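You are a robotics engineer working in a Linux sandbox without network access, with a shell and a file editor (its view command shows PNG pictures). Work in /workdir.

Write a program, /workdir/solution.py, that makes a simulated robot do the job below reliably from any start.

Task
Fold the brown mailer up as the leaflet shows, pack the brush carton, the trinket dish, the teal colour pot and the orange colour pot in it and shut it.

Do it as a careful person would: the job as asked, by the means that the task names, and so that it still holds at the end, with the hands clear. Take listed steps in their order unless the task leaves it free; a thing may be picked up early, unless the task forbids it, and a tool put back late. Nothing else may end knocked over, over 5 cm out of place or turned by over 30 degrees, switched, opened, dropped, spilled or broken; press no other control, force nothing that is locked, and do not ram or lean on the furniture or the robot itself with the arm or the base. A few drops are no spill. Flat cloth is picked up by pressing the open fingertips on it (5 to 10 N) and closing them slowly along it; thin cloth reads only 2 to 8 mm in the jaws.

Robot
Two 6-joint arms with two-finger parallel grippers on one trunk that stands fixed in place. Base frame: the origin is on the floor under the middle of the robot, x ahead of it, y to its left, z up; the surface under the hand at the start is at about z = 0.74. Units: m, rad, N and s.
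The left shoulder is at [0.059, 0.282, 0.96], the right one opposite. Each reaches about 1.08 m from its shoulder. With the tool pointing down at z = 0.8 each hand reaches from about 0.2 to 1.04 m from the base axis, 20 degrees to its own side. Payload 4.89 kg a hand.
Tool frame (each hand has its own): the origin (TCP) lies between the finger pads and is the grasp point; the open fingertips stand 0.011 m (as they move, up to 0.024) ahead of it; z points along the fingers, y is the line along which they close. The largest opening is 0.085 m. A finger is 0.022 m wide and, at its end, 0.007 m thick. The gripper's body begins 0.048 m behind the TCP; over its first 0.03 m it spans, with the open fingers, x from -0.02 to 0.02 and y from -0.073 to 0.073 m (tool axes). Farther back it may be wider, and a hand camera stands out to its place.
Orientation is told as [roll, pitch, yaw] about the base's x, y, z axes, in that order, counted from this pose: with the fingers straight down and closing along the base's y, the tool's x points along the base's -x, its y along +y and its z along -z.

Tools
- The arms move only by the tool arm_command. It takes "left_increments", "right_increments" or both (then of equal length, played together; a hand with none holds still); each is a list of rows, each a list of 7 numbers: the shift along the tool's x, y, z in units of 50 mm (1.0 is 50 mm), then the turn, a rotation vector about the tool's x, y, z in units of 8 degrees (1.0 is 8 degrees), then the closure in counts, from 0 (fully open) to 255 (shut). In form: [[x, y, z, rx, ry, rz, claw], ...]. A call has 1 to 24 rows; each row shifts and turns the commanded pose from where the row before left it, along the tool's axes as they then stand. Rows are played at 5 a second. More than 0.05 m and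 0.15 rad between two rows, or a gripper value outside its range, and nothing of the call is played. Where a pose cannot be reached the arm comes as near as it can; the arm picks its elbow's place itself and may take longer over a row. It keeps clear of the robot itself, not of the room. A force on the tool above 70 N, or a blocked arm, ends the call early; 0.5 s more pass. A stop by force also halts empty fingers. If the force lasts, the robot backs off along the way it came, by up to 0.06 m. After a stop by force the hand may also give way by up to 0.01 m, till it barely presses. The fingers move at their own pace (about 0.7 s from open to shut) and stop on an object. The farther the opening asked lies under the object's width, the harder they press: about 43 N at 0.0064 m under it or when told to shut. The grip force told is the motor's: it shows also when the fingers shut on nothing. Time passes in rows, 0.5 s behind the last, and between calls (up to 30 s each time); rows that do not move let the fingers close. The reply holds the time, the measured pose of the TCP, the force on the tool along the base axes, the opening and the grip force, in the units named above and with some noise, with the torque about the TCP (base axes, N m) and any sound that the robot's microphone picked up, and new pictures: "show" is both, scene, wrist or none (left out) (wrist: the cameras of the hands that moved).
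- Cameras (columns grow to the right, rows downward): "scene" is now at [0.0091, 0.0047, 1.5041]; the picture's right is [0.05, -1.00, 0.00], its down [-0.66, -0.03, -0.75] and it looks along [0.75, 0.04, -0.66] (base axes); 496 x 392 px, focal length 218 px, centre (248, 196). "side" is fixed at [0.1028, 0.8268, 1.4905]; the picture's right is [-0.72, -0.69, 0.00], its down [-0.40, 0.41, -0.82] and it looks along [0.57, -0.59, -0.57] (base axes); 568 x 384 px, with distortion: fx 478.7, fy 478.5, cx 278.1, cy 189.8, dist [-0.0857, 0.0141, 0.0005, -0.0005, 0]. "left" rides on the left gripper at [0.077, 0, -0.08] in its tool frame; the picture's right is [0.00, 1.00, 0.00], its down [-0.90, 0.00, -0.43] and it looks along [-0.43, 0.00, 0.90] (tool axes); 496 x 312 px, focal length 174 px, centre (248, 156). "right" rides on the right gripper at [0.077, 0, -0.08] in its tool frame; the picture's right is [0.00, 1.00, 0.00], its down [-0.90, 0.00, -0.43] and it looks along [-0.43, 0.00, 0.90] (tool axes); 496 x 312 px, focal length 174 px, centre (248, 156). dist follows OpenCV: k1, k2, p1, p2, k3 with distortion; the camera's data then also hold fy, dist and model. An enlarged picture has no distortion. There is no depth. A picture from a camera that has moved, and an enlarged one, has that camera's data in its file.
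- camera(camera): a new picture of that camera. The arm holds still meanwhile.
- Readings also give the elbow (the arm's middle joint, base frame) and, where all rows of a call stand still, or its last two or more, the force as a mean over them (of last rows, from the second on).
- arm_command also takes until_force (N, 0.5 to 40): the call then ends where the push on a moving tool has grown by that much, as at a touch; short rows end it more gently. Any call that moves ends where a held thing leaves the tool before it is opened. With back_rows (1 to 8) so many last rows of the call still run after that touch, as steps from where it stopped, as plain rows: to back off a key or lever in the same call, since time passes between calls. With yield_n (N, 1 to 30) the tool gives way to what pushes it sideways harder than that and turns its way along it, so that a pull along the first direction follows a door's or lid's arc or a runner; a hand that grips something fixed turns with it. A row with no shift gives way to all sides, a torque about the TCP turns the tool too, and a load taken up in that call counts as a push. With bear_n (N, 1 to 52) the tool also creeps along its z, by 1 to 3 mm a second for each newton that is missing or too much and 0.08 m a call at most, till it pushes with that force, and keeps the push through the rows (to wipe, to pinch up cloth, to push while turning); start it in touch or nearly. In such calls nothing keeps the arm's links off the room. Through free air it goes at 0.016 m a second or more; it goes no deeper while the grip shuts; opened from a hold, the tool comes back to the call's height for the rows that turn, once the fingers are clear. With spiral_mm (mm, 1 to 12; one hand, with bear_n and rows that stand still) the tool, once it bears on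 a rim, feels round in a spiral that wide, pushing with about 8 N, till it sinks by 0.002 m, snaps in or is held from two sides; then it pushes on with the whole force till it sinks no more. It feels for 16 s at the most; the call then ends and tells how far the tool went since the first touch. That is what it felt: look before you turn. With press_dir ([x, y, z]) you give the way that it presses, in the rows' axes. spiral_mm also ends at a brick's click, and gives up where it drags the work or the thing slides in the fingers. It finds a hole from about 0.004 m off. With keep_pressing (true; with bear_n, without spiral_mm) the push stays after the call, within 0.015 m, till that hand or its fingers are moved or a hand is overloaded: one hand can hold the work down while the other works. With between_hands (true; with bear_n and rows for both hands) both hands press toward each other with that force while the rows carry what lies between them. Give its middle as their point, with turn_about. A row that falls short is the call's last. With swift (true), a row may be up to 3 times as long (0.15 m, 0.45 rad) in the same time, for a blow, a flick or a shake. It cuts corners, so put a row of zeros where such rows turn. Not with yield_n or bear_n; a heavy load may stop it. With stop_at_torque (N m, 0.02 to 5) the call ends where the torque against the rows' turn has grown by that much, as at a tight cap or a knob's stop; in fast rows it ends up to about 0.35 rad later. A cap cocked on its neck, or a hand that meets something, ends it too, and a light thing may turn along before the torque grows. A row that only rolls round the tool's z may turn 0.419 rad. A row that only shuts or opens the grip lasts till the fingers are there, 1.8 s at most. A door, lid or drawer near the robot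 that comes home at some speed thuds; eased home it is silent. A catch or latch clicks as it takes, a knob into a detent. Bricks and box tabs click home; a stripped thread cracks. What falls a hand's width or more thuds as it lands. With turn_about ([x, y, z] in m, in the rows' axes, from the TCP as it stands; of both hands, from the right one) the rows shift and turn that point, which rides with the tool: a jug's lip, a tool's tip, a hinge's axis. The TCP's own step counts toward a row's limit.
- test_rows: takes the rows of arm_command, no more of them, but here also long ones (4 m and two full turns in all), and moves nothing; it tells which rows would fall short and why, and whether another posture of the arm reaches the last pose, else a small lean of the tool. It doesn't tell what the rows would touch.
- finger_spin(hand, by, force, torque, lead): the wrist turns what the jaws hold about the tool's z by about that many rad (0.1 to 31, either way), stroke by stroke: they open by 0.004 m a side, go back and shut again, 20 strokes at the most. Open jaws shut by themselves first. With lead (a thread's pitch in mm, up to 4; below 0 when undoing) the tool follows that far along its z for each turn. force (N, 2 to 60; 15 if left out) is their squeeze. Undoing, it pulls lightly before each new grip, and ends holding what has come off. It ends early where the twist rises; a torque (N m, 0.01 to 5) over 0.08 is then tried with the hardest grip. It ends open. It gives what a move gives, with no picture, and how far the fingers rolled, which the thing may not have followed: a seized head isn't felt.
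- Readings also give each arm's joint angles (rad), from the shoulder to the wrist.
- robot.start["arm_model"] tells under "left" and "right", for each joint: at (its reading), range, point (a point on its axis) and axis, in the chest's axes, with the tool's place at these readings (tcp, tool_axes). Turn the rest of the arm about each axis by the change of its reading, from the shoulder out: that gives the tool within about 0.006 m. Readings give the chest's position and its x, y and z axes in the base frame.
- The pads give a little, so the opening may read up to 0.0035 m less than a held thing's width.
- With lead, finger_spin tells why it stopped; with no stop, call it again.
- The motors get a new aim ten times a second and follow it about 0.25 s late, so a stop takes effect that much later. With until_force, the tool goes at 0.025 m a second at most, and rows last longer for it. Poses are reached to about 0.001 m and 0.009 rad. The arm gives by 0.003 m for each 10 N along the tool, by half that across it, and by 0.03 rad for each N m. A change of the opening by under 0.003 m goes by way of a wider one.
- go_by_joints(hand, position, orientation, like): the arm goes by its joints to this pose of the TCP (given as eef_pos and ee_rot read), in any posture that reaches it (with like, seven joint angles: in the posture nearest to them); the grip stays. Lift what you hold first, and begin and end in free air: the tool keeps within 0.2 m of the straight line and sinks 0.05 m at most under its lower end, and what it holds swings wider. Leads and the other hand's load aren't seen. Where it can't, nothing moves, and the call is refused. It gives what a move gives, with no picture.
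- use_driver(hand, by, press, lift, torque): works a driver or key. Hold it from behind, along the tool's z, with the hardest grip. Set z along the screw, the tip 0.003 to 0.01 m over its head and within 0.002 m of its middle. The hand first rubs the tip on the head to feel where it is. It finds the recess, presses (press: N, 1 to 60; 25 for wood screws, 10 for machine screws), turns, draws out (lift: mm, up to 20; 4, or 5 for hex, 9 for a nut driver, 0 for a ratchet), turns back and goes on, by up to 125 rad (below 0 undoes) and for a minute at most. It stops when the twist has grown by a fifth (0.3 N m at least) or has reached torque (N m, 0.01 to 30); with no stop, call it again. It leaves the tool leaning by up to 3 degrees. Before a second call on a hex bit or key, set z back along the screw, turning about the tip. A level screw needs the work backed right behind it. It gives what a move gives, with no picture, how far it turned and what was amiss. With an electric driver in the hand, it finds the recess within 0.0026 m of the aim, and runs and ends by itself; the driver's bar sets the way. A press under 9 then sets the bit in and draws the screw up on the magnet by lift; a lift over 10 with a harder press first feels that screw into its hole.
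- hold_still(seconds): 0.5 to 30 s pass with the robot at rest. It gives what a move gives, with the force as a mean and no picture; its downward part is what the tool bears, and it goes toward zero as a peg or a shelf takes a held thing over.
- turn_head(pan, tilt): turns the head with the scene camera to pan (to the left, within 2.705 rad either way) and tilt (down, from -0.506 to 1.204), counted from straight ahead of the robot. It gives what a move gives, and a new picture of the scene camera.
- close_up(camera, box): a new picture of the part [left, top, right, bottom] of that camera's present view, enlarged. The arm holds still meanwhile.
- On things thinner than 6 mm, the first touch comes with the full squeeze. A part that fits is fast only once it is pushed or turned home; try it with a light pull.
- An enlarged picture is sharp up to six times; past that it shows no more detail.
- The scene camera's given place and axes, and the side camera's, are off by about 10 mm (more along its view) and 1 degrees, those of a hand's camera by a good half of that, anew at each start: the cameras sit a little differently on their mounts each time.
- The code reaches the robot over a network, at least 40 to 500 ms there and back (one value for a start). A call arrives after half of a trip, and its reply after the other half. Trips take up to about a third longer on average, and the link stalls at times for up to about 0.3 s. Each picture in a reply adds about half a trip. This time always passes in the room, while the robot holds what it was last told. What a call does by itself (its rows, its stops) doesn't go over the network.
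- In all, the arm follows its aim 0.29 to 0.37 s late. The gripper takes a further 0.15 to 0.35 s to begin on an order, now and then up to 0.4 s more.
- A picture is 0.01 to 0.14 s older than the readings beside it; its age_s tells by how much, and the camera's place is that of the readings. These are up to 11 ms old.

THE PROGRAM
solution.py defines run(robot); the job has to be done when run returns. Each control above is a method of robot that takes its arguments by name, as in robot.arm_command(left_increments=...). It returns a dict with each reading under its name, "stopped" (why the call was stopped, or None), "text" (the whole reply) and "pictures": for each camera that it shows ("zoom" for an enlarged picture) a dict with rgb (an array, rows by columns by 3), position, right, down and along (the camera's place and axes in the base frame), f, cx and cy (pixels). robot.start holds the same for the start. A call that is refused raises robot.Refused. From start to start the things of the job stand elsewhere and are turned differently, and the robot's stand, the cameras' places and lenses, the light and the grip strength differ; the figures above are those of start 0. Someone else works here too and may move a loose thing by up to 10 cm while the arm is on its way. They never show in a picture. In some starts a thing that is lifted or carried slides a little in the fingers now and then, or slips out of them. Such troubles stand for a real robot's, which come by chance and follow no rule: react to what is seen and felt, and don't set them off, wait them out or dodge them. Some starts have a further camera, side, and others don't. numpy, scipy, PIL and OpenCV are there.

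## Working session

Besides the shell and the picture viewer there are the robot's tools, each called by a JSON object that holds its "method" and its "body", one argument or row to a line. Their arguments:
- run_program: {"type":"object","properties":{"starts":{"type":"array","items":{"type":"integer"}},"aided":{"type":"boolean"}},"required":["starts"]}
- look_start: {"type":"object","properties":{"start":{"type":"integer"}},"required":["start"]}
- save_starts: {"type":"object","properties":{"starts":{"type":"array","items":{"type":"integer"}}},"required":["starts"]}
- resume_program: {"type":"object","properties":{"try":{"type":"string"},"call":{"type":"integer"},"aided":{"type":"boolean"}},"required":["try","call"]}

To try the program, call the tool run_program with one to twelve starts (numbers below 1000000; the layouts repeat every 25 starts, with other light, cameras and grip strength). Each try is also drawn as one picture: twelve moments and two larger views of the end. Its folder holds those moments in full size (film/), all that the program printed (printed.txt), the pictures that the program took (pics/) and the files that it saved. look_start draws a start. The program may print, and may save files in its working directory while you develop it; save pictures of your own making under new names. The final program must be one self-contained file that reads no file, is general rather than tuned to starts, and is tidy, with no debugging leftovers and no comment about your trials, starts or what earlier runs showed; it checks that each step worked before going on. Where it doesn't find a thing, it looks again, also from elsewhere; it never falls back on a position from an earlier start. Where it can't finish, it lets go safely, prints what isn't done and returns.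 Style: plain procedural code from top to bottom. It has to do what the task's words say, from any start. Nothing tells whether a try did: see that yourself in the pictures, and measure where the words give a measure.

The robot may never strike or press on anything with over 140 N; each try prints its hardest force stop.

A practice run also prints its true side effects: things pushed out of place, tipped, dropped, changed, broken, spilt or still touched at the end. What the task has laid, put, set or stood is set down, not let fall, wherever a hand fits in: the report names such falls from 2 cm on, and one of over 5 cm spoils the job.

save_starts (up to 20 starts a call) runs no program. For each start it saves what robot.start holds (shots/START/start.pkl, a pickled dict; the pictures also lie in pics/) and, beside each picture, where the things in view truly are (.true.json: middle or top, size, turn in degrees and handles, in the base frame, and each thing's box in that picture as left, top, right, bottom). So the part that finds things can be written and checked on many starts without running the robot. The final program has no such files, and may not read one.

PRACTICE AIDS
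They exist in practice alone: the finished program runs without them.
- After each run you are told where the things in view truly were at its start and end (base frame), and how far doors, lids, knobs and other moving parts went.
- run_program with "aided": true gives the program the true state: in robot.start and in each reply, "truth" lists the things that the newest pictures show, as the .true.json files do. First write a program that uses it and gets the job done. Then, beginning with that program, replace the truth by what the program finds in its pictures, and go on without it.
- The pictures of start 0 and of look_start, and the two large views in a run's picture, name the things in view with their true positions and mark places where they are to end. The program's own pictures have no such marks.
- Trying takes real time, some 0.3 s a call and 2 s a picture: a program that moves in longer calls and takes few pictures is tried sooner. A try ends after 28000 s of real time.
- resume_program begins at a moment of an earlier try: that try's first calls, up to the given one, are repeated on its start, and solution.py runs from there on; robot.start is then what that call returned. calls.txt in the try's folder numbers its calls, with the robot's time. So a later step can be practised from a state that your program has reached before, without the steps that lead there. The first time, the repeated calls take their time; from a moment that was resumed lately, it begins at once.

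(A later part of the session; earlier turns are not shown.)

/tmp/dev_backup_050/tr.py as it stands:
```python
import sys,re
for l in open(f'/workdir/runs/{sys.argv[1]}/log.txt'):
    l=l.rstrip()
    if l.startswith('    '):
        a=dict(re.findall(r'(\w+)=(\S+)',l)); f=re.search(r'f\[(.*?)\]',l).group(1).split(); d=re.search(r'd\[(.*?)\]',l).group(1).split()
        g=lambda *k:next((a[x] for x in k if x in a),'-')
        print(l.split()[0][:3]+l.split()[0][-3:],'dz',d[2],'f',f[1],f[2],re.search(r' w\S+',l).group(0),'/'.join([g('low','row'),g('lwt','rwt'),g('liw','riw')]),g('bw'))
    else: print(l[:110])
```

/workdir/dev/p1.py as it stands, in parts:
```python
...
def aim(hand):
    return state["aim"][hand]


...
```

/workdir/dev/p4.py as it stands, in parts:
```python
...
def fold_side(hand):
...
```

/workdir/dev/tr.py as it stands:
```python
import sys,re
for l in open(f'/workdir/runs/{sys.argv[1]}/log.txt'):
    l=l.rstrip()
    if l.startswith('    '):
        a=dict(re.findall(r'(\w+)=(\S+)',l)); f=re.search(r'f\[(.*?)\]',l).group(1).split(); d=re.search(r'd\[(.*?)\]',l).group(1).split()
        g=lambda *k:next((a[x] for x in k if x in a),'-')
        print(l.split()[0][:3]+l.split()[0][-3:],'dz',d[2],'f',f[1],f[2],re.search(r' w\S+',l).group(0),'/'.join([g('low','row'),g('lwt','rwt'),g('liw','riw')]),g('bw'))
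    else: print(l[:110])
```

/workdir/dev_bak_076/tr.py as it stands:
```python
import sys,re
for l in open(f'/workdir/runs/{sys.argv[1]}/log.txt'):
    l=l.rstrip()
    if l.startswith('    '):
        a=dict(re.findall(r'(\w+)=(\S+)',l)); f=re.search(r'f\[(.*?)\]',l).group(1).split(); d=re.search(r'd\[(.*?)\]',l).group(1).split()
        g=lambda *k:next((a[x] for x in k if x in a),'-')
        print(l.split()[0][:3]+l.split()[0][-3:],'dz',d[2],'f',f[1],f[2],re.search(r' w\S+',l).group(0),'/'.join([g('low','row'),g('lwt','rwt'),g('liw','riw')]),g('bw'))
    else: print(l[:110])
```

{"method": "run_program", "body": {
  "starts": [104,106,107,108,113,110],
  "aided": true
}}

```text
start 104: the program ran to its end; ended at 426 s after 312 calls; force stops 0; side effects: none; picture: runs/077_start104/film.png
truly, at the start (base frame, m): brown mailer middle [0.76, -0.075, 0.741], turned -75.0 degrees; brush carton middle [0.714, 0.27, 0.749], turned 12.0 degrees; brown mailer inside top [0.764, -0.074, 0.742], turned -75.0 degrees; trinket dish middle [0.842, 0.175, 0.75], turned 93.0 degrees; colour pot middle [0.829, -0.419, 0.75], turned 110.0 degrees; colour pot middle [0.957, -0.272, 0.75], turned -134.0 degrees; letter d block middle [0.68, 0.405, 0.76], turned 94.0 degrees; brown mailer left inner wall middle [0.713, 0.095, 0.741], turned to 0.0 degrees (shut 90.0, open 0.0); brown mailer left wall top middle [0.721, 0.067, 0.741], turned to 0.0 degrees (shut 90.0, open 0.0); brown mailer left front ear middle [0.652, 0.012, 0.741], turned to -0.0 degrees (shut 90.0, open 0.0); letter a block middle [0.74, 0.405, 0.76], turned -85.0 degrees; pouring collar middle [0.69, -0.55, 0.746], turned -90.0 degrees; letter e block middle [0.68, 0.455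, 0.76], turned -93.0 degrees; brown mailer left outer wall middle [0.729, 0.039, 0.741], turned to -0.0 degrees (shut 90.0, open 0.0); brown mailer right front ear middle [0.712, -0.205, 0.741], turned to -0.0 degrees (shut 90.0, open 0.0); brass thumb nut middle [0.83, 0.315, 0.746], turned -90.0 degrees
truly, at the end (base frame, m): brown mailer middle [0.663, -0.041, 0.741], turned -88.0 degrees; brush carton middle [0.714, 0.27, 0.749], turned 12.0 degrees; brown mailer inside top [0.667, -0.041, 0.742], turned -88.0 degrees; trinket dish middle [0.876, 0.199, 0.75], turned 93.0 degrees; colour pot middle [0.829, -0.419, 0.75], turned 110.0 degrees; colour pot middle [0.957, -0.272, 0.75], turned -134.0 degrees; brown mailer right lid wing middle [0.73, -0.141, 0.852], turned to -0.1 degrees (shut 90.0, open 0.0); brown mailer left lid wing middle [0.722, 0.064, 0.852], turned to 0.6 degrees (shut 90.0, open 0.0); brown mailer right inner wall middle [0.669, -0.217, 0.741], turned to -0.0 degrees (shut 90.0, open 0.0); brown mailer left wall top middle [0.66, 0.048, 0.795], turned to 88.8 degrees (shut 90.0, open 0.0); brown mailer right wall top middle [0.668, -0.188, 0.741], turned to 0.2 degrees (shut 90.0, open 0.0); brown mailer left front ear middle [0.626, 0.047, 0.768], turned to 89.5 degrees (shut 90.0, open 0.0); brown mailer left outer wall middle [0.66, 0.05, 0.768], turned to 89.5 degrees (shut 90.0, open 0.0); brown mailer right front ear middle [0.633, -0.129, 0.768], turned to 94.1 degrees (shut 90.0, open 0.0); brown mailer left inner wall middle [0.66, 0.045, 0.769], turned to 90.4 degrees (shut 90.0, open 0.0); brown mailer right outer wall middle [0.667, -0.159, 0.741], turned to 0.0 degrees (shut 90.0, open 0.0)
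truly, parts that move: brown mailer left inner wall turns from 90 (shut) to 0 (open) degrees: 0 at the start, 0 to 101.2 on the way, 90.4 at the end; brown mailer left wall top turns from 90 (shut) to 0 (open) degrees: 0 at the start, 0 to 99.7 on the way, 88.8 at the end; brown mailer left front ear turns from 90 (shut) to 0 (open) degrees: -0 at the start, -40.9 to 165.2 on the way, 89.5 at the end; brown mailer left outer wall turns from 90 (shut) to 0 (open) degrees: -0 at the start, -0.2 to 91.2 on the way, 89.5 at the end; brown mailer right front ear turns from 90 (shut) to 0 (open) degrees: -0 at the start, -40.9 to 170.1 on the way, 94.1 at the end; brown mailer front wall turns from 90 (shut) to 0 (open) degrees: 0 at the start, 0 to 155.9 on the way, 86 at the end; brown mailer back wall turns from 90 (shut) to 0 (open) degrees: -0 at the start, -0 to 156.8 on the way, 86 at the end; brown mailer left back ear turns from 90 (shut) to 0 (open) degrees: 0 at the start, -46.1 to 161.9 on the way, 90 at the end

start 106: the program ran to its end; ended at 513 s after 358 calls; force stops 0; side effects: none; picture: runs/077_start106/film.png
truly, at the start (base frame, m): brown mailer middle [0.814, -0.205, 0.741], turned 14.0 degrees; brush carton middle [0.745, 0.205, 0.749], turned 147.0 degrees; brown mailer inside top [0.813, -0.201, 0.742], turned 14.0 degrees; trinket dish middle [0.987, 0.155, 0.75], turned -74.0 degrees; colour pot middle [0.956, -0.345, 0.75], turned 148.0 degrees; colour pot middle [0.767, -0.437, 0.75], turned -58.0 degrees; brown mailer left inner wall middle [0.643, -0.247, 0.741], turned to -0.0 degrees (shut 90.0, open 0.0); brown mailer left wall top middle [0.671, -0.24, 0.741], turned to -0.0 degrees (shut 90.0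, open 0.0); brown mailer left outer wall middle [0.699, -0.233, 0.741], turned to -0.0 degrees (shut 90.0, open 0.0); brown mailer left front ear middle [0.724, -0.311, 0.741], turned to -0.0 degrees (shut 90.0, open 0.0); brown mailer tuck flap middle [0.756, 0.032, 0.741], turned to -0.0 degrees (shut 90.0, open 0.0); brown mailer left lid wing middle [0.674, -0.067, 0.741], turned to 0.0 degrees (shut 90.0, open 0.0); brown mailer left back ear middle [0.685, -0.153, 0.741], turned to 0.0 degrees (shut 90.0, open 0.0); brown mailer lid middle [0.774, -0.045, 0.741], turned to -0.0 degrees (shut 90.0, open 0.0); letter d block middle [0.73, 0.405, 0.76], turned 94.0 degrees; pouring collar middle [0.74, -0.55, 0.746], turned -90.0 degrees
truly, at the end (base frame, m): brown mailer middle [0.705, -0.042, 0.741], turned -89.0 degrees; brush carton middle [0.742, 0.279, 0.749], turned -180.0 degrees; brown mailer inside top [0.709, -0.042, 0.742], turned -89.0 degrees; trinket dish middle [0.972, 0.21, 0.75], turned -75.0 degrees; colour pot middle [0.956, -0.345, 0.75], turned 148.0 degrees; colour pot middle [0.767, -0.437, 0.75], turned -58.0 degrees; brown mailer right lid wing middle [0.769, -0.144, 0.852], turned to 0.1 degrees (shut 90.0, open 0.0); brown mailer left lid wing middle [0.767, 0.061, 0.852], turned to 0.7 degrees (shut 90.0, open 0.0); brown mailer right inner wall middle [0.707, -0.218, 0.741], turned to -0.0 degrees (shut 90.0, open 0.0); brown mailer left wall top middle [0.704, 0.047, 0.795], turned to 88.0 degrees (shut 90.0, open 0.0); brown mailer right wall top middle [0.707, -0.19, 0.741], turned to 0.1 degrees (shut 90.0, open 0.0); brown mailer right front ear middle [0.673, -0.13, 0.768], turned to 91.5 degrees (shut 90.0, open 0.0);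 brown mailer left outer wall middle [0.704, 0.049, 0.768], turned to 89.5 degrees (shut 90.0, open 0.0); brown mailer left front ear middle [0.671, 0.046, 0.768], turned to 89.5 degrees (shut 90.0, open 0.0); brown mailer right outer wall middle [0.706, -0.16, 0.741], turned to 0.0 degrees (shut 90.0, open 0.0); brown mailer left inner wall middle [0.704, 0.044, 0.769], turned to 92.3 degrees (shut 90.0, open 0.0)
truly, parts that move: brown mailer left inner wall turns from 90 (shut) to 0 (open) degrees: -0 at the start, -0 to 92.5 on the way, 92.3 at the end; brown mailer left wall top turns from 90 (shut) to 0 (open) degrees: -0 at the start, -0 to 101.8 on the way, 88 at the end; brown mailer left outer wall turns from 90 (shut) to 0 (open) degrees: -0 at the start, -0.2 to 91.4 on the way, 89.5 at the end; brown mailer left front ear turns from 90 (shut) to 0 (open) degrees: -0 at the start, -46.2 to 164.4 on the way, 89.5 at the end; brown mailer tuck flap turns from 90 (shut) to 0 (open) degrees: -0 at the start, -0 to 0.1 on the way, 0.1 at the end; brown mailer left lid wing turns from 90 (shut) to 0 (open) degrees: 0 at the start, -0.5 to 0.9 on the way, 0.7 at the end; brown mailer left back ear turns from 90 (shut) to 0 (open) degrees: 0 at the start, -42.2 to 165.9 on the way, 89.5 at the end; brown mailer lid turns from 90 (shut) to 0 (open) degrees: -0 at the start, -0.9 to 3 on the way, 0.8 at the end

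start 107: the program ran to its end; ended at 617 s after 355 calls; force stops 0; side effects: none; picture: runs/077_start107/film.png
truly, at the start (base frame, m): brown mailer middle [0.838, 0.059, 0.741], turned 87.0 degrees; brush carton middle [0.745, 0.313, 0.749], turned -151.0 degrees; brown mailer inside top [0.834, 0.059, 0.742], turned 87.0 degrees; trinket dish middle [0.985, 0.229, 0.75], turned 167.0 degrees; colour pot middle [0.709, -0.234, 0.75], turned -116.0 degrees; colour pot middle [0.969, -0.379, 0.75], turned 167.0 degrees; letter d block middle [0.73, 0.455, 0.76], turned 94.0 degrees; letter a block middle [0.79, 0.455, 0.76], turned -85.0 degrees; brown mailer right lid wing middle [0.677, 0.171, 0.741], turned to 0.0 degrees (shut 90.0, open 0.0); brown mailer right back ear middle [0.763, 0.176, 0.741], turned to 0.0 degrees (shut 90.0, open 0.0); letter e block middle [0.73, 0.505, 0.76], turned -93.0 degrees; brown mailer right inner wall middle [0.847, 0.235, 0.741], turned to 0.0 degrees (shut 90.0, open 0.0); brass thumb nut middle [0.88, 0.365, 0.746], turned -90.0 degrees; brown mailer right wall top middle [0.846, 0.206, 0.741], turned to 0.0 degrees (shut 90.0, open 0.0); letter m block middle [0.79, 0.505, 0.76], turned -92.0 degrees; brown mailer right outer wall middle [0.844, 0.177, 0.741], turned to -0.0 degrees (shut 90.0, open 0.0)
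truly, at the end (base frame, m): brown mailer middle [0.715, -0.032, 0.741], turned -91.0 degrees; brush carton middle [0.745, 0.313, 0.749], turned -151.0 degrees; brown mailer inside top [0.719, -0.032, 0.742], turned -91.0 degrees; trinket dish middle [0.985, 0.229, 0.75], turned 167.0 degrees; colour pot middle [0.735, -0.342, 0.75], turned -113.0 degrees; colour pot middle [0.969, -0.379, 0.75], turned 167.0 degrees; brown mailer left lid wing middle [0.778, 0.069, 0.852], turned to 7.3 degrees (shut 90.0, open 0.0); brown mailer left wall top middle [0.717, 0.09, 0.788], turned to 22.7 degrees (shut 90.0, open 0.0); brown mailer right lid wing middle [0.776, -0.136, 0.852], turned to 0.0 degrees (shut 90.0, open 0.0); brown mailer left inner wall middle [0.717, 0.067, 0.803], turned to 73.9 degrees (shut 90.0, open 0.0); brown mailer right inner wall middle [0.711, -0.208, 0.741], turned to -0.0 degrees (shut 90.0, open 0.0); brown mailer right wall top middle [0.712, -0.179, 0.741], turned to 0.1 degrees (shut 90.0, open 0.0); brown mailer left outer wall middle [0.717, 0.075, 0.763], turned to 55.3 degrees (shut 90.0, open 0.0); brown mailer left front ear middle [0.683, 0.055, 0.768], turned to 96.7 degrees (shut 90.0, open 0.0); brown mailer right front ear middle [0.679, -0.119, 0.768], turned to 91.8 degrees (shut 90.0, open 0.0); brown mailer right outer wall middle [0.712, -0.15, 0.741], turned to 0.1 degrees (shut 90.0, open 0.0)
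truly, parts that move: brown mailer right lid wing turns from 90 (shut) to 0 (open) degrees: 0 at the start, -0.6 to 0.1 on the way, 0 at the end; brown mailer right back ear turns from 90 (shut) to 0 (open) degrees: 0 at the start, -44.8 to 165.8 on the way, 92.6 at the end; brown mailer right inner wall turns from 90 (shut) to 0 (open) degrees: 0 at the start, 0 to 0 on the way, -0 at the end; brown mailer right wall top turns from 90 (shut) to 0 (open) degrees: 0 at the start, 0 to 0.1 on the way, 0.1 at the end; brown mailer right outer wall turns from 90 (shut) to 0 (open) degrees: -0 at the start, -0 to 0.4 on the way, 0.1 at the end; brown mailer lid turns from 90 (shut) to 0 (open) degrees: -0 at the start, -2.6 to 1.9 on the way, 0.7 at the end; brown mailer back wall turns from 90 (shut) to 0 (open) degrees: -0 at the start, -0 to 156.5 on the way, 85.7 at the end; brown mailer tuck flap turns from 90 (shut) to 0 (open) degrees: -0 at the start, -0 to -0 on the way, 0 at the end
TROUBLE the left wall does not stay upright

start 108: the program ran to its end; ended at 462 s after 310 calls; force stops 0; side effects: none; picture: runs/077_start108/film.png
truly, at the start (base frame, m): brown mailer middle [0.753, 0.037, 0.741], turned -68.0 degrees; brush carton middle [0.693, 0.293, 0.749], turned -168.0 degrees; brown mailer inside top [0.756, 0.039, 0.742], turned -68.0 degrees; trinket dish middle [0.867, 0.286, 0.75], turned 145.0 degrees; colour pot middle [0.718, -0.225, 0.75], turned 85.0 degrees; colour pot middle [0.91, -0.166, 0.75], turned -49.0 degrees; brown mailer right front ear middle [0.72, -0.098, 0.741], turned to -0.0 degrees (shut 90.0, open 0.0); letter d block middle [0.68, 0.505, 0.76], turned 94.0 degrees; brown mailer front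 wall middle [0.676, 0.006, 0.741], turned to 0.0 degrees (shut 90.0, open 0.0); letter a block middle [0.74, 0.505, 0.76], turned -85.0 degrees; letter e block middle [0.68, 0.555, 0.76], turned -93.0 degrees; brass thumb nut middle [0.83, 0.415, 0.746], turned -90.0 degrees; letter m block middle [0.74, 0.555, 0.76], turned -92.0 degrees; brown mailer right outer wall middle [0.797, -0.072, 0.741], turned to 0.0 degrees (shut 90.0, open 0.0); brown mailer right wall top middle [0.809, -0.099, 0.741], turned to 0.0 degrees (shut 90.0, open 0.0); brown mailer left inner wall middle [0.686, 0.2, 0.741], turned to 0.0 degrees (shut 90.0, open 0.0)
truly, at the end (base frame, m): brown mailer middle [0.66, -0.001, 0.741], turned -90.0 degrees; brush carton middle [0.693, 0.293, 0.749], turned -168.0 degrees; brown mailer inside top [0.664, -0.001, 0.742], turned -90.0 degrees; trinket dish middle [0.867, 0.286, 0.75], turned 145.0 degrees; colour pot middle [0.736, -0.271, 0.75], turned 85.0 degrees; colour pot middle [0.91, -0.166, 0.75], turned -49.0 degrees; brown mailer left lid wing middle [0.723, 0.101, 0.852], turned to 0.8 degrees (shut 90.0, open 0.0); brown mailer right lid wing middle [0.722, -0.104, 0.852], turned to 0.1 degrees (shut 90.0, open 0.0); brown mailer right inner wall middle [0.658, -0.177, 0.741], turned to -0.0 degrees (shut 90.0, open 0.0); brown mailer left wall top middle [0.66, 0.088, 0.795], turned to 89.3 degrees (shut 90.0, open 0.0); brown mailer right wall top middle [0.659, -0.148, 0.741], turned to 0.1 degrees (shut 90.0, open 0.0); brown mailer left outer wall middle [0.66, 0.09, 0.768], turned to 89.5 degrees (shut 90.0, open 0.0); brown mailer left front ear middle [0.627, 0.088, 0.768], turned to 89.5 degrees (shut 90.0, open 0.0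); brown mailer right front ear middle [0.626, -0.089, 0.768], turned to 89.8 degrees (shut 90.0, open 0.0); brown mailer left inner wall middle [0.66, 0.085, 0.769], turned to 89.9 degrees (shut 90.0, open 0.0); brown mailer right outer wall middle [0.659, -0.119, 0.741], turned to 0.0 degrees (shut 90.0, open 0.0)
truly, parts that move: brown mailer right front ear turns from 90 (shut) to 0 (open) degrees: -0 at the start, -43.4 to 162.8 on the way, 89.8 at the end; brown mailer front wall turns from 90 (shut) to 0 (open) degrees: 0 at the start, 0 to 156.5 on the way, 86 at the end; brown mailer right outer wall turns from 90 (shut) to 0 (open) degrees: 0 at the start, 0 to 0.5 on the way, 0 at the end; brown mailer right wall top turns from 90 (shut) to 0 (open) degrees: 0 at the start, 0 to 0.1 on the way, 0.1 at the end; brown mailer left inner wall turns from 90 (shut) to 0 (open) degrees: 0 at the start, 0 to 105.7 on the way, 89.9 at the end; brown mailer back wall turns from 90 (shut) to 0 (open) degrees: -0 at the start, -0.2 to 155.7 on the way, 86.1 at the end; brown mailer left outer wall turns from 90 (shut) to 0 (open) degrees: -0 at the start, -0.2 to 92.5 on the way, 89.5 at the end; brown mailer left back ear turns from 90 (shut) to 0 (open) degrees: 0 at the start, -41.7 to 165.1 on the way, 89.5 at the end

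start 113: the program ran to its end; ended at 571 s after 344 calls; force stops 0; side effects: none; picture: runs/077_start113/film.png
truly, at the start (base frame, m): brown mailer middle [0.889, -0.032, 0.741], turned 69.0 degrees; brush carton middle [0.787, 0.274, 0.749], turned 131.0 degrees; brown mailer inside top [0.885, -0.031, 0.742], turned 69.0 degrees; trinket dish middle [0.914, 0.277, 0.75], turned 149.0 degrees; colour pot middle [0.807, -0.336, 0.75], turned 6.0 degrees; colour pot middle [0.818, -0.268, 0.75], turned 56.0 degrees; brown mailer left inner wall middle [0.826, -0.197, 0.741], turned to 0.0 degrees (shut 90.0, open 0.0); pouring collar middle [0.69, -0.45, 0.746], turned -90.0 degrees; brown mailer left back ear middle [0.773, -0.109, 0.741], turned to 0.0 degrees (shut 90.0, open 0.0); mould key middle [0.785, -0.423, 0.748], turned -90.0 degrees; brown mailer left lid wing middle [0.696, -0.069, 0.741], turned to 0.0 degrees (shut 90.0, open 0.0); brown mailer left wall top middle [0.837, -0.17, 0.741], turned to 0.0 degrees (shut 90.0, open 0.0); brown mailer left outer wall middle [0.847, -0.143, 0.741], turned to -0.0 degrees (shut 90.0, open 0.0); mould key middle [0.84, -0.418, 0.748], turned -90.0 degrees; plaster cup model middle [0.685, -0.545, 0.766], turned -90.0 degrees; mould key middle [0.895, -0.424, 0.748], turned -90.0 degrees
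truly, at the end (base frame, m): brown mailer middle [0.66, 0.0, 0.741], turned -88.0 degrees; brush carton middle [0.783, 0.278, 0.749], turned -180.0 degrees; brown mailer inside top [0.664, 0.0, 0.742], turned -88.0 degrees; trinket dish middle [0.914, 0.277, 0.75], turned 149.0 degrees; colour pot middle [0.807, -0.336, 0.75], turned 6.0 degrees; colour pot middle [0.818, -0.268, 0.75], turned 56.0 degrees; brown mailer right lid wing middle [0.727, -0.1, 0.852], turned to 8.1 degrees (shut 90.0, open 0.0); brown mailer left lid wing middle [0.723, 0.105, 0.851], turned to 0.7 degrees (shut 90.0, open 0.0); brown mailer right inner wall middle [0.666, -0.176, 0.741], turned to -0.0 degrees (shut 90.0, open 0.0); brown mailer left wall top middle [0.657, 0.089, 0.795], turned to 87.3 degrees (shut 90.0, open 0.0); brown mailer right wall top middle [0.665, -0.147, 0.741], turned to 0.1 degrees (shut 90.0, open 0.0); brown mailer right front ear middle [0.629, -0.087, 0.769], turned to 95.6 degrees (shut 90.0, open 0.0); brown mailer right outer wall middle [0.664, -0.118, 0.741], turned to 0.2 degrees (shut 90.0, open 0.0); brown mailer left front ear middle [0.622, 0.087, 0.769], turned to 89.4 degrees (shut 90.0, open 0.0); brown mailer left outer wall middle [0.657, 0.091, 0.768], turned to 89.4 degrees (shut 90.0, open 0.0); brown mailer right back ear middle [0.697, -0.088, 0.769], turned to 88.1 degrees (shut 90.0, open 0.0)
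truly, parts that move: brown mailer left inner wall turns from 90 (shut) to 0 (open) degrees: 0 at the start, 0 to 106.6 on the way, 91.9 at the end; brown mailer left back ear turns from 90 (shut) to 0 (open) degrees: 0 at the start, -41.9 to 161.4 on the way, 90.9 at the end; brown mailer left lid wing turns from 90 (shut) to 0 (open) degrees: 0 at the start, -0.4 to 1 on the way, 0.7 at the end; brown mailer left wall top turns from 90 (shut) to 0 (open) degrees: 0 at the start, 0 to 87.4 on the way, 87.3 at the end; brown mailer left outer wall turns from 90 (shut) to 0 (open) degrees: -0 at the start, -0.2 to 92.5 on the way, 89.4 at the end; brown mailer lid turns from 90 (shut) to 0 (open) degrees: -0 at the start, -1.4 to 2.3 on the way, 0.6 at the end; brown mailer back wall turns from 90 (shut) to 0 (open) degrees: -0 at the start, -0 to 155.8 on the way, 84.1 at the end; brown mailer tuck flap turns from 90 (shut) to 0 (open) degrees: -0 at the start, -0 to 0.4 on the way, 0.3 at the end

start 110: the program ran to its end; ended at 434 s after 320 calls; force stops 0; side effects: none; picture: runs/077_start110/film.png
truly, at the start (base frame, m): brown mailer middle [0.758, 0.024, 0.741], turned -81.0 degrees; brush carton middle [0.773, 0.344, 0.749], turned 72.0 degrees; brown mailer inside top [0.762, 0.024, 0.742], turned -81.0 degrees; trinket dish middle [0.874, 0.377, 0.75], turned -134.0 degrees; colour pot middle [1.034, -0.131, 0.75], turned 56.0 degrees; colour pot middle [0.721, -0.253, 0.75], turned -22.0 degrees; brown mailer right front ear middle [0.695, -0.1, 0.741], turned to -0.0 degrees (shut 90.0, open 0.0); brown mailer left inner wall middle [0.731, 0.198, 0.741], turned to 0.0 degrees (shut 90.0, open 0.0); brown mailer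 left front ear middle [0.661, 0.123, 0.741], turned to -0.0 degrees (shut 90.0, open 0.0); brown mailer left wall top middle [0.736, 0.169, 0.741], turned to 0.0 degrees (shut 90.0, open 0.0); brown mailer left outer wall middle [0.74, 0.14, 0.741], turned to -0.0 degrees (shut 90.0, open 0.0); brown mailer front wall middle [0.676, 0.011, 0.741], turned to 0.0 degrees (shut 90.0, open 0.0); brown mailer right wall top middle [0.781, -0.122, 0.741], turned to 0.0 degrees (shut 90.0, open 0.0); brown mailer right outer wall middle [0.776, -0.093, 0.741], turned to 0.0 degrees (shut 90.0, open 0.0); brown mailer right inner wall middle [0.785, -0.15, 0.741], turned to 0.0 degrees (shut 90.0, open 0.0); brown mailer left back ear middle [0.822, 0.148, 0.741], turned to 0.0 degrees (shut 90.0, open 0.0)
truly, at the end (base frame, m): brown mailer middle [0.707, 0.032, 0.741], turned -89.0 degrees; brush carton middle [0.773, 0.344, 0.749], turned 72.0 degrees; brown mailer inside top [0.711, 0.032, 0.742], turned -89.0 degrees; trinket dish middle [0.874, 0.377, 0.75], turned -134.0 degrees; colour pot middle [0.976, -0.178, 0.75], turned 56.0 degrees; colour pot middle [0.726, -0.279, 0.75], turned -23.0 degrees; brown mailer left lid wing middle [0.768, 0.136, 0.852], turned to 0.5 degrees (shut 90.0, open 0.0); brown mailer right lid wing middle [0.772, -0.069, 0.852], turned to 0.1 degrees (shut 90.0, open 0.0); brown mailer right inner wall middle [0.71, -0.144, 0.741], turned to -0.0 degrees (shut 90.0, open 0.0); brown mailer left wall top middle [0.706, 0.121, 0.795], turned to 89.5 degrees (shut 90.0, open 0.0); brown mailer right wall top middle [0.709, -0.115, 0.741], turned to 0.1 degrees (shut 90.0, open 0.0); brown mailer left outer wall middle [0.706, 0.123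, 0.768], turned to 89.5 degrees (shut 90.0, open 0.0); brown mailer left front ear middle [0.672, 0.12, 0.768], turned to 89.5 degrees (shut 90.0, open 0.0); brown mailer right front ear middle [0.675, -0.056, 0.768], turned to 91.0 degrees (shut 90.0, open 0.0); brown mailer left inner wall middle [0.706, 0.118, 0.769], turned to 89.7 degrees (shut 90.0, open 0.0); brown mailer right outer wall middle [0.709, -0.086, 0.741], turned to 0.3 degrees (shut 90.0, open 0.0)
truly, parts that move: brown mailer right front ear turns from 90 (shut) to 0 (open) degrees: -0 at the start, -47.9 to 165.5 on the way, 91 at the end; brown mailer left inner wall turns from 90 (shut) to 0 (open) degrees: 0 at the start, 0 to 104.8 on the way, 89.7 at the end; brown mailer left front ear turns from 90 (shut) to 0 (open) degrees: -0 at the start, -47.9 to 164 on the way, 89.5 at the end; brown mailer left wall top turns from 90 (shut) to 0 (open) degrees: 0 at the start, 0 to 97.4 on the way, 89.5 at the end; brown mailer left outer wall turns from 90 (shut) to 0 (open) degrees: -0 at the start, -0.2 to 91.1 on the way, 89.5 at the end; brown mailer front wall turns from 90 (shut) to 0 (open) degrees: 0 at the start, 0 to 157.7 on the way, 85.9 at the end; brown mailer right wall top turns from 90 (shut) to 0 (open) degrees: 0 at the start, 0 to 0.1 on the way, 0.1 at the end; brown mailer right outer wall turns from 90 (shut) to 0 (open) degrees: 0 at the start, 0 to 0.5 on the way, 0.3 at the end
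```

```bash
cd /workdir; for s in 107 104 106; do echo "== $s"; python3 dev/tr.py 077_start$s | awk '/^8 fold_side/,0' | grep -v "^  o"; done
```

```text
== 107
8 fold_side('left',) #269 t477
sta237 dz -1.1 f 0.3 0.  w0.0/h16.7 28/1/22 82
sta238 dz -0.7 f 1.7 -0.5  w0.0/h40.1 92/1/22 81
sta239 dz -0.6 f 1.9 -0.4  w0.0/h62.2 94/8/33 82
pre247 dz 0.1 f 0.7 1.3  w0.0/h62.1 95/9/37 82
pre248 dz 8. f -0.5 19.4  w0.0/h56.1 96/63/23 80
pre249 dz 12.1 f -1.4 25.  w0.0/h56.1 96/73/10 80
pre254 dz -1.5 f 0. 0.  w0.0/h88.6 55/42/20 80
clo264 dz -0.1 f -0.5 -0.3  w37.8/h52.8 55/42/20 80
clo265 dz -0.9 f 1.4 -0.2  w37.8/h54.9 92/49/25 80
clo266 dz 24.2 f -0.1 50.6  w34.6/h45.2 92/1/115 78
squ272 dz 6. f 5.5 13.6  w17.2/h22.0 90/45/117 80
squ272 dz 1.3 f 5.1 4.2  w11.3/h17.3 90/54/118 81
squ272 dz 0.7 f -0.5 1.2  w8.9/h16.8 90/49/116 82
squ272 dz -1. f 8. 1.9  w6.4/h15.1 90/55/125 82
squ275 dz 5.9 f 8.4 14.6  w6.4/h15.0 90/55/124 82
squ276 dz -1.5 f 0. -1.2  w33.2/h14.6 89/46/112 82
squ277 dz -1.8 f -0.5 0.1  w70.3/h23.3 78/26/74 82
squ278 dz 0.9 f 0.2 1.2  w70.3/h106.0 -/26/74 82
loc284 dz -0.1 f -0.7 -0.1  w0.2/h104.9 55/26/74 82
loc285 dz 0.2 f -0.2 0.3  w0.2/h62.2 55/29/82 82
loc286 dz 7.2 f -2.2 11.7  w0.2/h58.2 57/27/88 83
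loc291 dz -0.4 f 0.3 -1.  w0.2/h129.6 -/23/74 86
   XX #355 the left wall does not stay upright [0.2, 0.0] [-0.7 -0.5 -1.1] [-0.2 -0.3 -0.3]
   TT the left wall does not stay upright
end 615.1
== 104
8 fold_side('left',) #229 t325
sta237 dz 0.5 f 0.3 0.4  w0.0/h18.3 28/1/21 84
sta238 dz -0.4 f 1.5 -1.1  w0.0/h40.3 90/1/21 84
sta239 dz 0.3 f 1.5 1.1  w0.0/h63.0 91/10/35 84
pre247 dz 1.3 f 1.3 1.4  w0.0/h63.3 91/12/39 84
pre248 dz 9.2 f 1. 21.4  w0.0/h57.3 91/71/22 84
pre249 dz 11.4 f 0.7 21.7  w0.0/h55.4 90/92/22 84
pre254 dz -0.8 f 0.4 -0.7  w0.0/h89.3 51/53/22 85
clo264 dz -0.7 f 0.5 -0.3  w37.8/h52.1 51/53/22 85
clo265 dz -0.2 f 0.4 -0.2  w37.8/h55.6 90/54/22 85
   !! #278 close_side:1266 stopped in row 10 (left hand): the held thing left the tool; the commanded pose is 
clo266 dz 0.9 f 0.5 -0.2  w24.1/h20.9 90/100/52 86
squ272 dz 0.8 f 0.9 1.1  w16.3/h16.8 89/91/74 86
squ272 dz 1.2 f -1.5 0.5  w12.2/h17.2 89/79/94 86
squ272 dz 0.9 f 1.1 1.2  w6.4/h16.9 90/79/101 86
squ272 dz 0.4 f -0.3 0.3  w6.4/h16.5 90/84/96 86
squ275 dz 7.3 f 2.2 13.9  w6.4/h16.4 90/85/95 86
squ276 dz -0.2 f -0.1 1.1  w32.1/h15.8 90/86/93 86
squ277 dz 0.5 f 0.1 -0.4  w70.3/h25.6 90/86/93 86
squ278 dz 0.9 f 0.4 0.1  w70.3/h106.0 90/86/93 86
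loc284 dz 0.5 f 0.3 0.2  w0.0/h105.5 90/86/93 86
loc285 dz 0.7 f 0.9 0.1  w0.0/h62.7 90/86/93 86
   !! #303 lock_side:1286  heard: click, click
loc286 dz 4.8 f 1. 8.7  w0.0/h55.8 90/89/90 86
loc291 dz 1.2 f -0.4 -1.  w0.0/h131.2 -/89/90 86
9 fold_side('right',) #312 t425
end 425.3
== 106
8 fold_side('left',) #279 t407
sta237 dz -1.5 f -0.1 -0.5  w0.3/h16.3 28/1/23 85
sta238 dz -0.5 f 3.5 -0.8  w0.3/h40.2 91/1/23 85
sta239 dz -0.5 f 2.8 0.8  w0.3/h62.3 91/11/39 84
pre247 dz -0.2 f 1.8 2.  w0.3/h61.8 91/13/45 84
pre248 dz 9.6 f 0.9 22.  w0.3/h57.8 91/71/24 84
pre249 dz 11.4 f 0.7 27.3  w0.3/h55.4 88/93/24 85
pre254 dz -2.1 f 0.8 -0.3  w0.3/h88.0 51/54/24 85
clo264 dz -1.8 f 0.1 1.  w38.1/h51.1 51/54/24 85
clo265 dz -0.9 f 0.9 0.3  w38.1/h55.0 90/54/24 85
   !! #328 close_side:1266 stopped in row 10 (left hand): the held thing left the tool; the commanded pose is 
clo266 dz 1. f -1.3 0.1  w23.9/h21.0 89/99/55 86
squ272 dz 4.3 f -6. 7.3  w17.2/h20.3 90/102/60 86
squ272 dz 4.1 f -9.9 5.3  w15.7/h20.2 89/94/71 86
squ272 dz 2.5 f -1.4 3.5  w6.7/h18.5 90/88/92 86
   !! #337 squeeze_side:1272  heard: click, click
squ272 dz 2.2 f 0. 3.7  w6.7/h18.3 90/88/92 86
squ276 dz 0.7 f 0.6 -0.4  w32.9/h16.7 90/88/92 86
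squ277 dz 1. f -0.4 1.2  w70.9/h26.3 90/88/92 86
squ278 dz 0.3 f -1.2 0.  w70.9/h105.6 90/88/92 86
loc284 dz 0.7 f -0.1 0.5  w0.0/h105.7 90/88/92 86
loc285 dz 0.3 f 0.5 -0.2  w0.0/h62.3 90/88/92 86
loc286 dz 4.9 f 0.9 6.8  w0.0/h55.9 90/88/92 86
loc291 dz 1. f 0.3 -0.2  w0.0/h131.0 -/88/92 86
9 fold_side('right',) #358 t512
end 511.8
```

```bash
cd /workdir && for s in 108 113 110; do echo "== $s"; python3 dev/tr.py 077_start$s | awk '/^8 fold_side/,0' | grep -v "^  o"; done; grep -A30 "^8 fold_side" runs/077_start107/log.txt | cut -c1-170
```

```text
== 108
8 fold_side('left',) #229 t349
sta237 dz 2.5 f 0. 0.  w0.0/h20.2 28/1/21 83
sta238 dz 0.2 f 0.2 0.4  w0.0/h40.9 90/1/20 83
sta239 dz 0. f 1.1 1.1  w0.0/h62.7 92/9/31 83
pre247 dz 0.3 f 0.8 1.6  w0.0/h62.3 92/11/36 83
pre248 dz 9.2 f -0.5 20.  w0.0/h57.4 90/70/22 83
pre249 dz 11.7 f -1.4 21.5  w0.0/h55.7 90/85/22 84
pre254 dz -0.5 f -0.5 -0.5  w0.0/h89.6 52/51/21 85
clo264 dz 0.2 f 0.4 -0.7  w38.0/h53.1 51/51/21 85
clo265 dz 0.6 f 0.7 0.  w38.0/h56.5 90/52/22 85
clo266 dz 0.2 f -0.6 0.7  w24.5/h20.2 89/98/55 86
squ272 dz 0.6 f 0.2 2.2  w17.0/h16.6 89/94/71 86
squ272 dz 0.9 f 0.2 0.6  w13.5/h17.0 89/83/87 86
squ272 dz 1.1 f 2.5 3.  w6.4/h17.1 90/75/106 86
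squ272 dz 0.9 f 2.6 0.4  w6.4/h17.0 90/75/105 86
squ275 dz 7.8 f 3.5 18.6  w6.4/h16.9 90/78/102 86
squ276 dz -1.1 f 0.4 0.6  w32.8/h14.9 90/80/99 86
squ277 dz 0. f 1. 0.4  w70.8/h25.3 90/80/99 86
squ278 dz -0.9 f -0.3 0.3  w70.8/h104.4 90/80/99 86
loc284 dz 0.1 f 0. -0.5  w0.0/h105.1 90/80/99 86
loc285 dz 1.3 f -0.9 0.  w0.0/h63.3 90/80/99 86
   !! #301 lock_side:1286  heard: click, click
loc286 dz 4.7 f 0.1 7.2  w0.0/h55.7 90/89/90 86
loc291 dz -1.1 f -0.2 0.7  w0.0/h128.9 -/89/90 86
9 fold_side('right',) #310 t462
end 461.5
== 113
8 fold_side('left',) #261 t440
sta237 dz -1.4 f 0.1 -0.4  w0.0/h16.4 28/1/22 83
sta238 dz 0. f 2.5 -1.2  w0.0/h40.7 91/1/21 82
sta239 dz 0.6 f 1.6 0.8  w0.0/h63.3 92/9/33 82
pre247 dz 1.8 f 1.4 1.5  w0.0/h63.8 92/10/36 82
pre248 dz 9.1 f 1. 18.8  w0.0/h57.2 92/70/22 82
pre249 dz 12. f -0.2 24.9  w0.0/h56.0 91/80/22 83
pre254 dz -0.1 f 0.4 -0.5  w0.0/h90.0 52/48/20 84
clo264 dz 0.1 f 0. 0.  w37.8/h52.9 52/48/20 84
clo265 dz 1. f 0.8 0.5  w37.8/h56.8 90/50/23 84
   !! #310 close_side:1266 stopped in row 10 (left hand): the held thing left the tool; the commanded pose is 
clo266 dz 1.5 f -0.5 0.5  w24.2/h21.5 89/79/75 83
squ272 dz 1. f 0.8 1.  w16.3/h17.0 89/83/83 84
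squ272 dz 1.2 f 2.5 1.8  w7.8/h17.1 90/72/105 84
squ272 dz 0.3 f 0.6 0.9  w6.4/h16.3 90/74/106 84
squ272 dz 0.2 f -0.1 -0.6  w6.4/h16.3 90/74/107 84
squ275 dz 7.1 f 3.5 17.5  w6.4/h16.2 90/74/106 84
squ276 dz -0.3 f -0.4 -0.3  w33.7/h15.8 90/75/104 84
squ277 dz -1.4 f 0. 0.4  w70.4/h23.7 90/75/104 84
squ278 dz -2.2 f 0.2 -0.1  w70.4/h102.9 90/75/104 84
loc284 dz 0.6 f -0.3 -0.1  w0.0/h105.6 90/75/104 84
loc285 dz 0.2 f 0.1 -0.9  w0.0/h62.2 90/75/104 84
loc286 dz 5. f 1.3 8.6  w0.0/h56.0 90/85/94 84
   !! #336 bear_down:1022  heard: click, click
loc291 dz 1.6 f 0.5 0.  w0.0/h131.6 -/87/92 84
9 fold_side('right',) #344 t570
end 569.5
== 110
8 fold_side('left',) #238 t334
sta237 dz -0.1 f -0.3 0.  w0.0/h17.6 27/1/24 84
sta238 dz -0.5 f 0.3 0.6  w0.0/h40.2 90/1/23 84
sta239 dz 0.4 f 1.3 0.6  w0.0/h63.1 91/9/37 84
pre247 dz 0.9 f 2.1 1.3  w0.0/h62.9 91/10/41 84
pre248 dz 9.6 f -0.4 20.2  w0.0/h57.7 90/70/24 84
pre249 dz 11.4 f 0.2 25.1  w0.0/h55.4 88/92/23 84
pre254 dz -0.1 f -1. 0.2  w0.0/h90.0 51/53/23 85
clo264 dz -1.3 f -0.4 0.5  w38.2/h51.6 51/53/23 85
clo265 dz -0.5 f 1.2 0.8  w38.2/h55.4 88/53/24 85
   !! #287 close_side:1266 stopped in row 10 (left hand): the held thing left the tool; the commanded pose is 
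clo266 dz 0.7 f 1.3 1.1  w24.4/h20.7 90/97/54 86
squ272 dz 0.2 f 1.8 1.1  w17.2/h16.2 90/94/71 86
squ272 dz 0.8 f -0.6 3.4  w12.0/h16.8 90/78/94 86
squ272 dz 0.7 f 2.6 3.7  w6.8/h16.7 90/76/105 86
squ272 dz 0.6 f 2.6 2.3  w6.8/h16.7 90/76/105 86
squ275 dz 7.5 f 4.1 16.3  w6.8/h16.6 90/77/104 86
squ276 dz -0.2 f 0.5 0.2  w33.6/h15.9 90/80/99 86
squ277 dz 0.1 f 0.1 -0.5  w70.2/h25.2 90/81/99 86
squ278 dz -1.2 f 0.3 -0.5  w70.2/h103.9 90/81/98 86
loc284 dz 0.8 f -0.6 0.4  w0.1/h105.8 90/81/98 86
loc285 dz 0.1 f 0.2 0.5  w0.1/h62.1 90/81/98 86
   !! #311 lock_side:1286  heard: click, click
loc286 dz 4.9 f 0.1 10.5  w0.1/h55.9 90/90/90 86
loc291 dz 1.3 f 0.6 -0.5  w0.1/h131.3 -/90/90 86
9 fold_side('right',) #320 t434
end 433.9
8 fold_side('left',) #269 t477
  o29 #276 make_room s0.91 [713.8 -30.   -1.2] e[ 0.8  1.  -0.2]
  o30 #280 get_set s0.91 [713.  -30.4  -1. ] e[-0.   0.3  0.2] low=1/0 (lw 7) (lfe 97)
  o31 #284 approach s0.84 [713.  -30.3  -1. ] e[-0.1  0.2  0.3] (lw 7) (lfe 97)
  o32 #294 crease_side s0.71 [714.  -32.2  -0.9] e[ 0.  -0.2  0.2] liw=12 (lfe 97)
    stand_s:1237 #299 d[-0.9 -2.1 -1.1] f[-0.4  0.3  0. ] w0.0/h16.7 liw=22 lwt=1 fw=81 bw=82 low=28 lfe=97 lbe=88
    stand_s:1238 #301 d[ 0.4 -1.1 -0.7] f[ 1.4  1.7 -0.5] w0.0/h40.1 lwt=1 low=92 liw=22 lfe=99 lbe=99 fw=81 bw=81
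    stand_s:1239 #303 d[ 0.8 -1.6 -0.6] f[ 0.4  1.9 -0.4] w0.0/h62.2 lwt=8 liw=33 low=94 lfe=117 fw=81 bw=82 lbe=118 lw=7
    press_r:1247 #305 d[ 0.8 -1.7  0.1] f[-1.6  0.7  1.3] w0.0/h62.1 lwt=9 liw=37 low=95 lfe=119 fw=81 bw=82 lbe=120 lw=7
    press_r:1248 #307 d[ 1.9 -2.7  8. ] f[-2.  -0.5 19.4] w0.0/h56.1 lwt=63 liw=23 low=96 lfe=126 fw=81 lbe=123 bw=80 lw=7
    press_r:1249 #309 d[ 2.1 -4.4 12.1] f[-2.9 -1.4 25. ] w0.0/h56.1 lwt=73 liw=10 low=96 lfe=124 fw=80 lbe=124 bw=80 lw=7
    press_r:1254 #313 d[ 0.6 -2.5 -1.5] f[-0.5  0.   0. ] w0.0/h88.6 fw=81 bw=80 liw=20 lwt=42 lw=7 low=55 lid=1
    close_s:1264 #315 d[-0.6 -1.9 -0.1] f[-0.2 -0.5 -0.3] w37.8/h52.8 lwt=42 liw=20 fw=81 bw=80 low=55 lbe=88 lfe=97
    close_s:1265 #317 d[ 0.  -2.4 -0.9] f[-0.3  1.4 -0.2] w37.8/h54.9 lwt=49 liw=25 low=92 lfe=101 lbe=101 fw=81 bw=80 lw=7
    close_s:1266 #319 d[ 1.2 -5.5 24.2] f[-13.3  -0.1  50.6] w34.6/h45.2 lwt=1 liw=115 low=92 lbe=100 lfe=100 fw=79 bw=78
    squeeze:1272 #321 d[ 2.2 -0.7  6. ] f[ 0.2  5.5 13.6] w17.2/h22.0 liw=117 lwt=45 low=90 lbe=90 lfe=90 fw=80 bw=80
    squeeze:1272 #323 d[ 2.3 -0.8  1.3] f[1.4 5.1 4.2] w11.3/h17.3 liw=118 low=90 lwt=54 lbe=90 lfe=90 fw=81 bw=81
    squeeze:1272 #325 d[ 2.3 -1.   0.7] f[ 0.8 -0.5  1.2] w8.9/h16.8 liw=116 low=90 lwt=49 lbe=90 lfe=90 fw=82 bw=82
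    squeeze:1272 #327 d[ 1.2  0.2 -1. ] f[-0.8  8.   1.9] w6.4/h15.1 liw=125 low=90 lwt=55 lbe=90 lfe=90 fw=82 bw=82
    squeeze:1275 #329 d[1.3 0.1 5.9] f[-3.8  8.4 14.6] w6.4/h15.0 liw=124 low=90 lwt=55 lbe=90 lfe=90 fw=82 bw=82
    squeeze:1276 #331 d[ 0.5 -2.4 -1.5] f[ 0.4  0.  -1.2] w33.2/h14.6 liw=112 low=89 lwt=46 lfe=89 lbe=89 fw=82 bw=82
    squeeze:1277 #333 d[ 0.7 -2.8 -1.8] f[-0.1 -0.5  0.1] w70.3/h23.3 liw=74 low=78 lwt=26 lfe=95 lbe=88 fw=82 bw=82
    squeeze:1278 #335 d[ 2.8 -2.8  0.9] f[-0.2  0.2  1.2] w70.3/h106.0 fw=82 liw=74 bw=82 lw=7 lwt=26 lid=1 lbe=88
    lock_si:1284 #337 d[ 0.7 -1.6 -0.1] f[ 0.3 -0.7 -0.1] w0.2/h104.9 fw=82 liw=74 bw=82 lw=7 lwt=26 lfe=95 low=55
    lock_si:1285 #339 d[ 0.1 -1.4  0.2] f[ 0.1 -0.2  0.3] w0.2/h62.2 liw=82 lwt=29 lfe=95 fw=82 low=55 bw=82 lbe=88 lw=7
    lock_si:1286 #341 d[ 0.4 -3.   7.2] f[-1.9 -2.2 11.7] w0.2/h58.2 liw=88 lwt=27 lfe=95 low=57 fw=82 lbe=91 bw=83 lw=7
    lock_si:1291 #349 d[ 1.2 -1.1 -0.4] f[ 0.   0.3 -1. ] w0.2/h129.6 fw=86 bw=86 lw=7 liw=74 lid=1 lwt=23
  o33 #355 fold_side s0.79 [715.1 -31.7  -1.2] e[ 0.1 -0.  -0. ] low=52/55 bw=86 lid=0 (lw 7) (lwt 23) (liw 74) (lfe 97)
   XX #355 the left wall does not stay upright [0.2, 0.0] [-0.7 -0.5 -1.1] [-0.2 -0.3 -0.3]
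   TT the left wall does not stay upright
end 615.1
```

```bash
cd /workdir && python3 - <<'E'
import re,numpy as np,glob
np.set_printoptions(precision=1,suppress=True,linewidth=200)
for s in (104,106,107,108,113,110):
    L=[l for l in open(f'runs/077_start{s}/log.txt') if l.startswith('    ')]
    D=[]
    for l in L:
        d=np.array(re.search(r'd\[(.*?)\]',l).group(1).split(),float); f=np.array(re.search(r'f\[(.*?)\]',l).group(1).split(),float)
        if np.linalg.norm(f)<3.5: D.append(d)
    D=np.array(D); print(s,'mean',D.mean(0),'sd',D.std(0),'y',D[:,1])
print()
for r in sorted(glob.glob('runs/076_*')+glob.glob('runs/067_*')+glob.glob('runs/077_*')):
    A=[l.split() for l in open(r+'/aim.txt')]
    log=open(r+'/log.txt').read()
    c=int(re.search(r"8 fold_side\('left',\) #(\d+)",log).group(1))
    out=r[5:]
    for h in 'lr':
        D=np.array([[float(x) for x in a[3:]] for a in A if a[1]==h and int(a[0])<c+30]); n=[int(a[2]) for a in A if a[1]==h and int(a[0])<c+30]
        out+=f" {h} n{n[-1]} all{D.mean(0)} last5{D[-5:].mean(0)}"
    print(out,'tries',log.count("8 fold_side('left'"), 'XX' if 'wall' in ''.join(re.findall('XX.*',log)) else '')
E
```

```text
104 mean [-0.4 -0.3  0.4] sd [0.8 0.5 0.6] y [-0.6 -0.6  0.1 -0.4  0.5 -1.  -1.3 -0.7 -0.3 -0.8  0.2  0.4  0.2 -0.6 -0.5 -0.3 -0.6  0.1]
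106 mean [-0.2  0.4 -0.2] sd [0.9 1.3 1.1] y [-0.8 -1.2 -0.8 -0.5 -1.2 -0.7  1.6  1.4  1.   2.8  0.5  1.3  2.2]
107 mean [ 0.7 -1.9 -0.5] sd [0.9 0.6 0.8] y [-2.1 -1.1 -1.6 -1.7 -2.5 -1.9 -2.4 -1.  -2.4 -2.8 -2.8 -1.6 -1.4 -1.1]
108 mean [ 0.  -0.   0.2] sd [0.6 0.7 0.9] y [-1.3  0.1  0.4  1.  -1.   0.9 -0.6 -0.1  0.2 -1.2  0.5 -0.3 -0.3 -0.   0.2  0.8  0.2]
113 mean [-0.8 -0.8  0.3] sd [0.7 0.8 1.1] y [-2.3 -1.  -1.1 -1.  -1.7 -1.7 -1.5 -0.2 -0.7 -0.1 -0.2 -0.1 -0.4 -0.1 -1.  -0.2  0.9 -1.7]
110 mean [-0.4 -0.1  0. ] sd [0.8 0.8 0.7] y [ 0.   0.1  0.6  0.8 -0.7  0.5  0.8 -0.3 -0.4 -1.  -2.2 -0.6  0.6 -0.3]

067_start0 l n1008 all[-0.9 -0.6  0.2] last5[-1.1 -0.6  0.2] r n1008 all[ 0.1 -2.7 -0.4] last5[-0.2 -2.9 -0.1] tries 1 
067_start1 l n1009 all[-0.3 -0.1  0.4] last5[-0.3 -0.1  0.2] r n1009 all[ 0.9  0.5 -0.1] last5[ 1.9 -0.2  0.5] tries 1 XX
067_start11 l n1008 all[ 0.1 -1.7 -0.4] last5[-0.1 -1.3 -0.2] r n1008 all[-0.7 -0.5 -0.1] last5[-0.6 -0.8  0.1] tries 1 
067_start14 l n1010 all[-0.6 -0.6  0.4] last5[-1.2 -0.5  0.4] r n1010 all[-0.4  0.7  0.5] last5[-0.8  0.8  1.1] tries 1 XX
067_start15 l n1008 all[ 0.2 -0.4 -0.5] last5[ 0.1 -0.2 -0.6] r n1008 all[0.3 0.8 0.5] last5[0.1 0.3 0.5] tries 1 
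067_start18 l n1008 all[-0.  -0.4  0.9] last5[ 0.2 -0.4  0.8] r n1008 all[ 1.  -0.3 -0.2] last5[ 1.2 -0.5  0.1] tries 1 
067_start19 l n1008 all[-0.2 -0.9 -0.3] last5[-0.6 -0.9  0.4] r n1008 all[ 0.3  0.3 -0.7] last5[ 0.3 -0.3 -0.9] tries 1 
067_start5 l n1008 all[ 0.1 -1.  -0.3] last5[ 0.2 -1.1 -0.1] r n1008 all[ 0.6 -0.9 -0.2] last5[ 0.5 -1.1  1. ] tries 1 
076_start102 l n1008 all[-0.8 -0.1 -0.1] last5[-0.9 -0.2 -0.1] r n1008 all[-1.4 -0.4 -1. ] last5[-1.1 -0.8 -1.1] tries 1 
076_start103 l n1008 all[ 1.  -0.2 -1.1] last5[ 1.1  0.3 -1.4] r n1008 all[ 3.1  0.4 -0.7] last5[ 3.3  0.3 -0.7] tries 1 
076_start104 l n1010 all[-0.9 -1.2  0.4] last5[-1.2 -1.4  0.6] r n1010 all[0.4 0.  0.5] last5[0.7 0.1 1.3] tries 3 XX
076_start106 l n1008 all[-0.6 -2.  -0.5] last5[-0.7 -1.7 -1. ] r n1008 all[1.4 0.3 0.2] last5[ 1.2 -0.2  0.8] tries 2 XX
076_start107 l n1008 all[ 0.1 -2.5 -0.8] last5[ 0.2 -2.3 -1. ] r n1008 all[-0.3 -1.1 -0.2] last5[ 0.2 -1.3  0.9] tries 2 XX
076_start108 l n1008 all[ 0.1 -1.3 -0.3] last5[ 0.  -1.5 -0.4] r n1008 all[-0.7  0.5  0.8] last5[-0.  -0.   0.9] tries 3 XX
076_start109 l n1008 all[-0.1  0.8  0. ] last5[-0.4  1.1  0.3] r n1008 all[ 0.4  0.8 -0.4] last5[ 0.7  0.8 -0.4] tries 1 
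076_start110 l n1008 all[ 1.4  0.6 -0. ] last5[1.1 1.  0.3] r n1008 all[ 0.7  0.1 -0. ] last5[0.3 0.3 0.1] tries 1 
076_start112 l n1008 all[ 0.4 -1.5 -0.1] last5[-0.2 -1.8 -0.2] r n1008 all[0.8 0.3 0.3] last5[0.9 0.7 0.4] tries 1 
076_start113 l n1008 all[ 1.1 -0.7  0.1] last5[ 0.8 -0.8  0.2] r n1008 all[ 0.3  2.2 -0.3] last5[ 0.5  2.  -0.1] tries 2 XX
077_start104 l n1008 all[-0.5 -1.2  0.1] last5[-0.7 -1.6 -0. ] r n1008 all[-0.6 -0.8  0.3] last5[-0.6 -1.3  0.7] tries 1 
077_start106 l n1008 all[ 0.1 -1.1 -1. ] last5[-0.3 -0.7 -1.1] r n1008 all[-1.1  0.5  0. ] last5[-1.5  0.1  0.2] tries 1 
077_start107 l n1008 all[ 1.1 -1.4 -1.3] last5[ 0.8 -1.2 -1.2] r n1008 all[ 0.4 -1.  -0.4] last5[ 0.4 -1.2 -0.1] tries 1 XX
077_start108 l n1008 all[-0.3 -0.5  0.5] last5[-0.4 -0.9  0.3] r n1008 all[ 0.7 -0.6  1.2] last5[ 1.1 -0.8  1.7] tries 1 
077_start110 l n1008 all[ 0.3 -0.2 -0.2] last5[0.2 0.2 0.2] r n1008 all[-0.5  0.1 -0.4] last5[-0.8  0.2 -0.2] tries 1 
077_start113 l n1008 all[-1.2 -1.2  0.4] last5[-1.6 -1.   0.7] r n1008 all[0.5 1.2 0.3] last5[0.8 0.5 0.4] tries 1 
```

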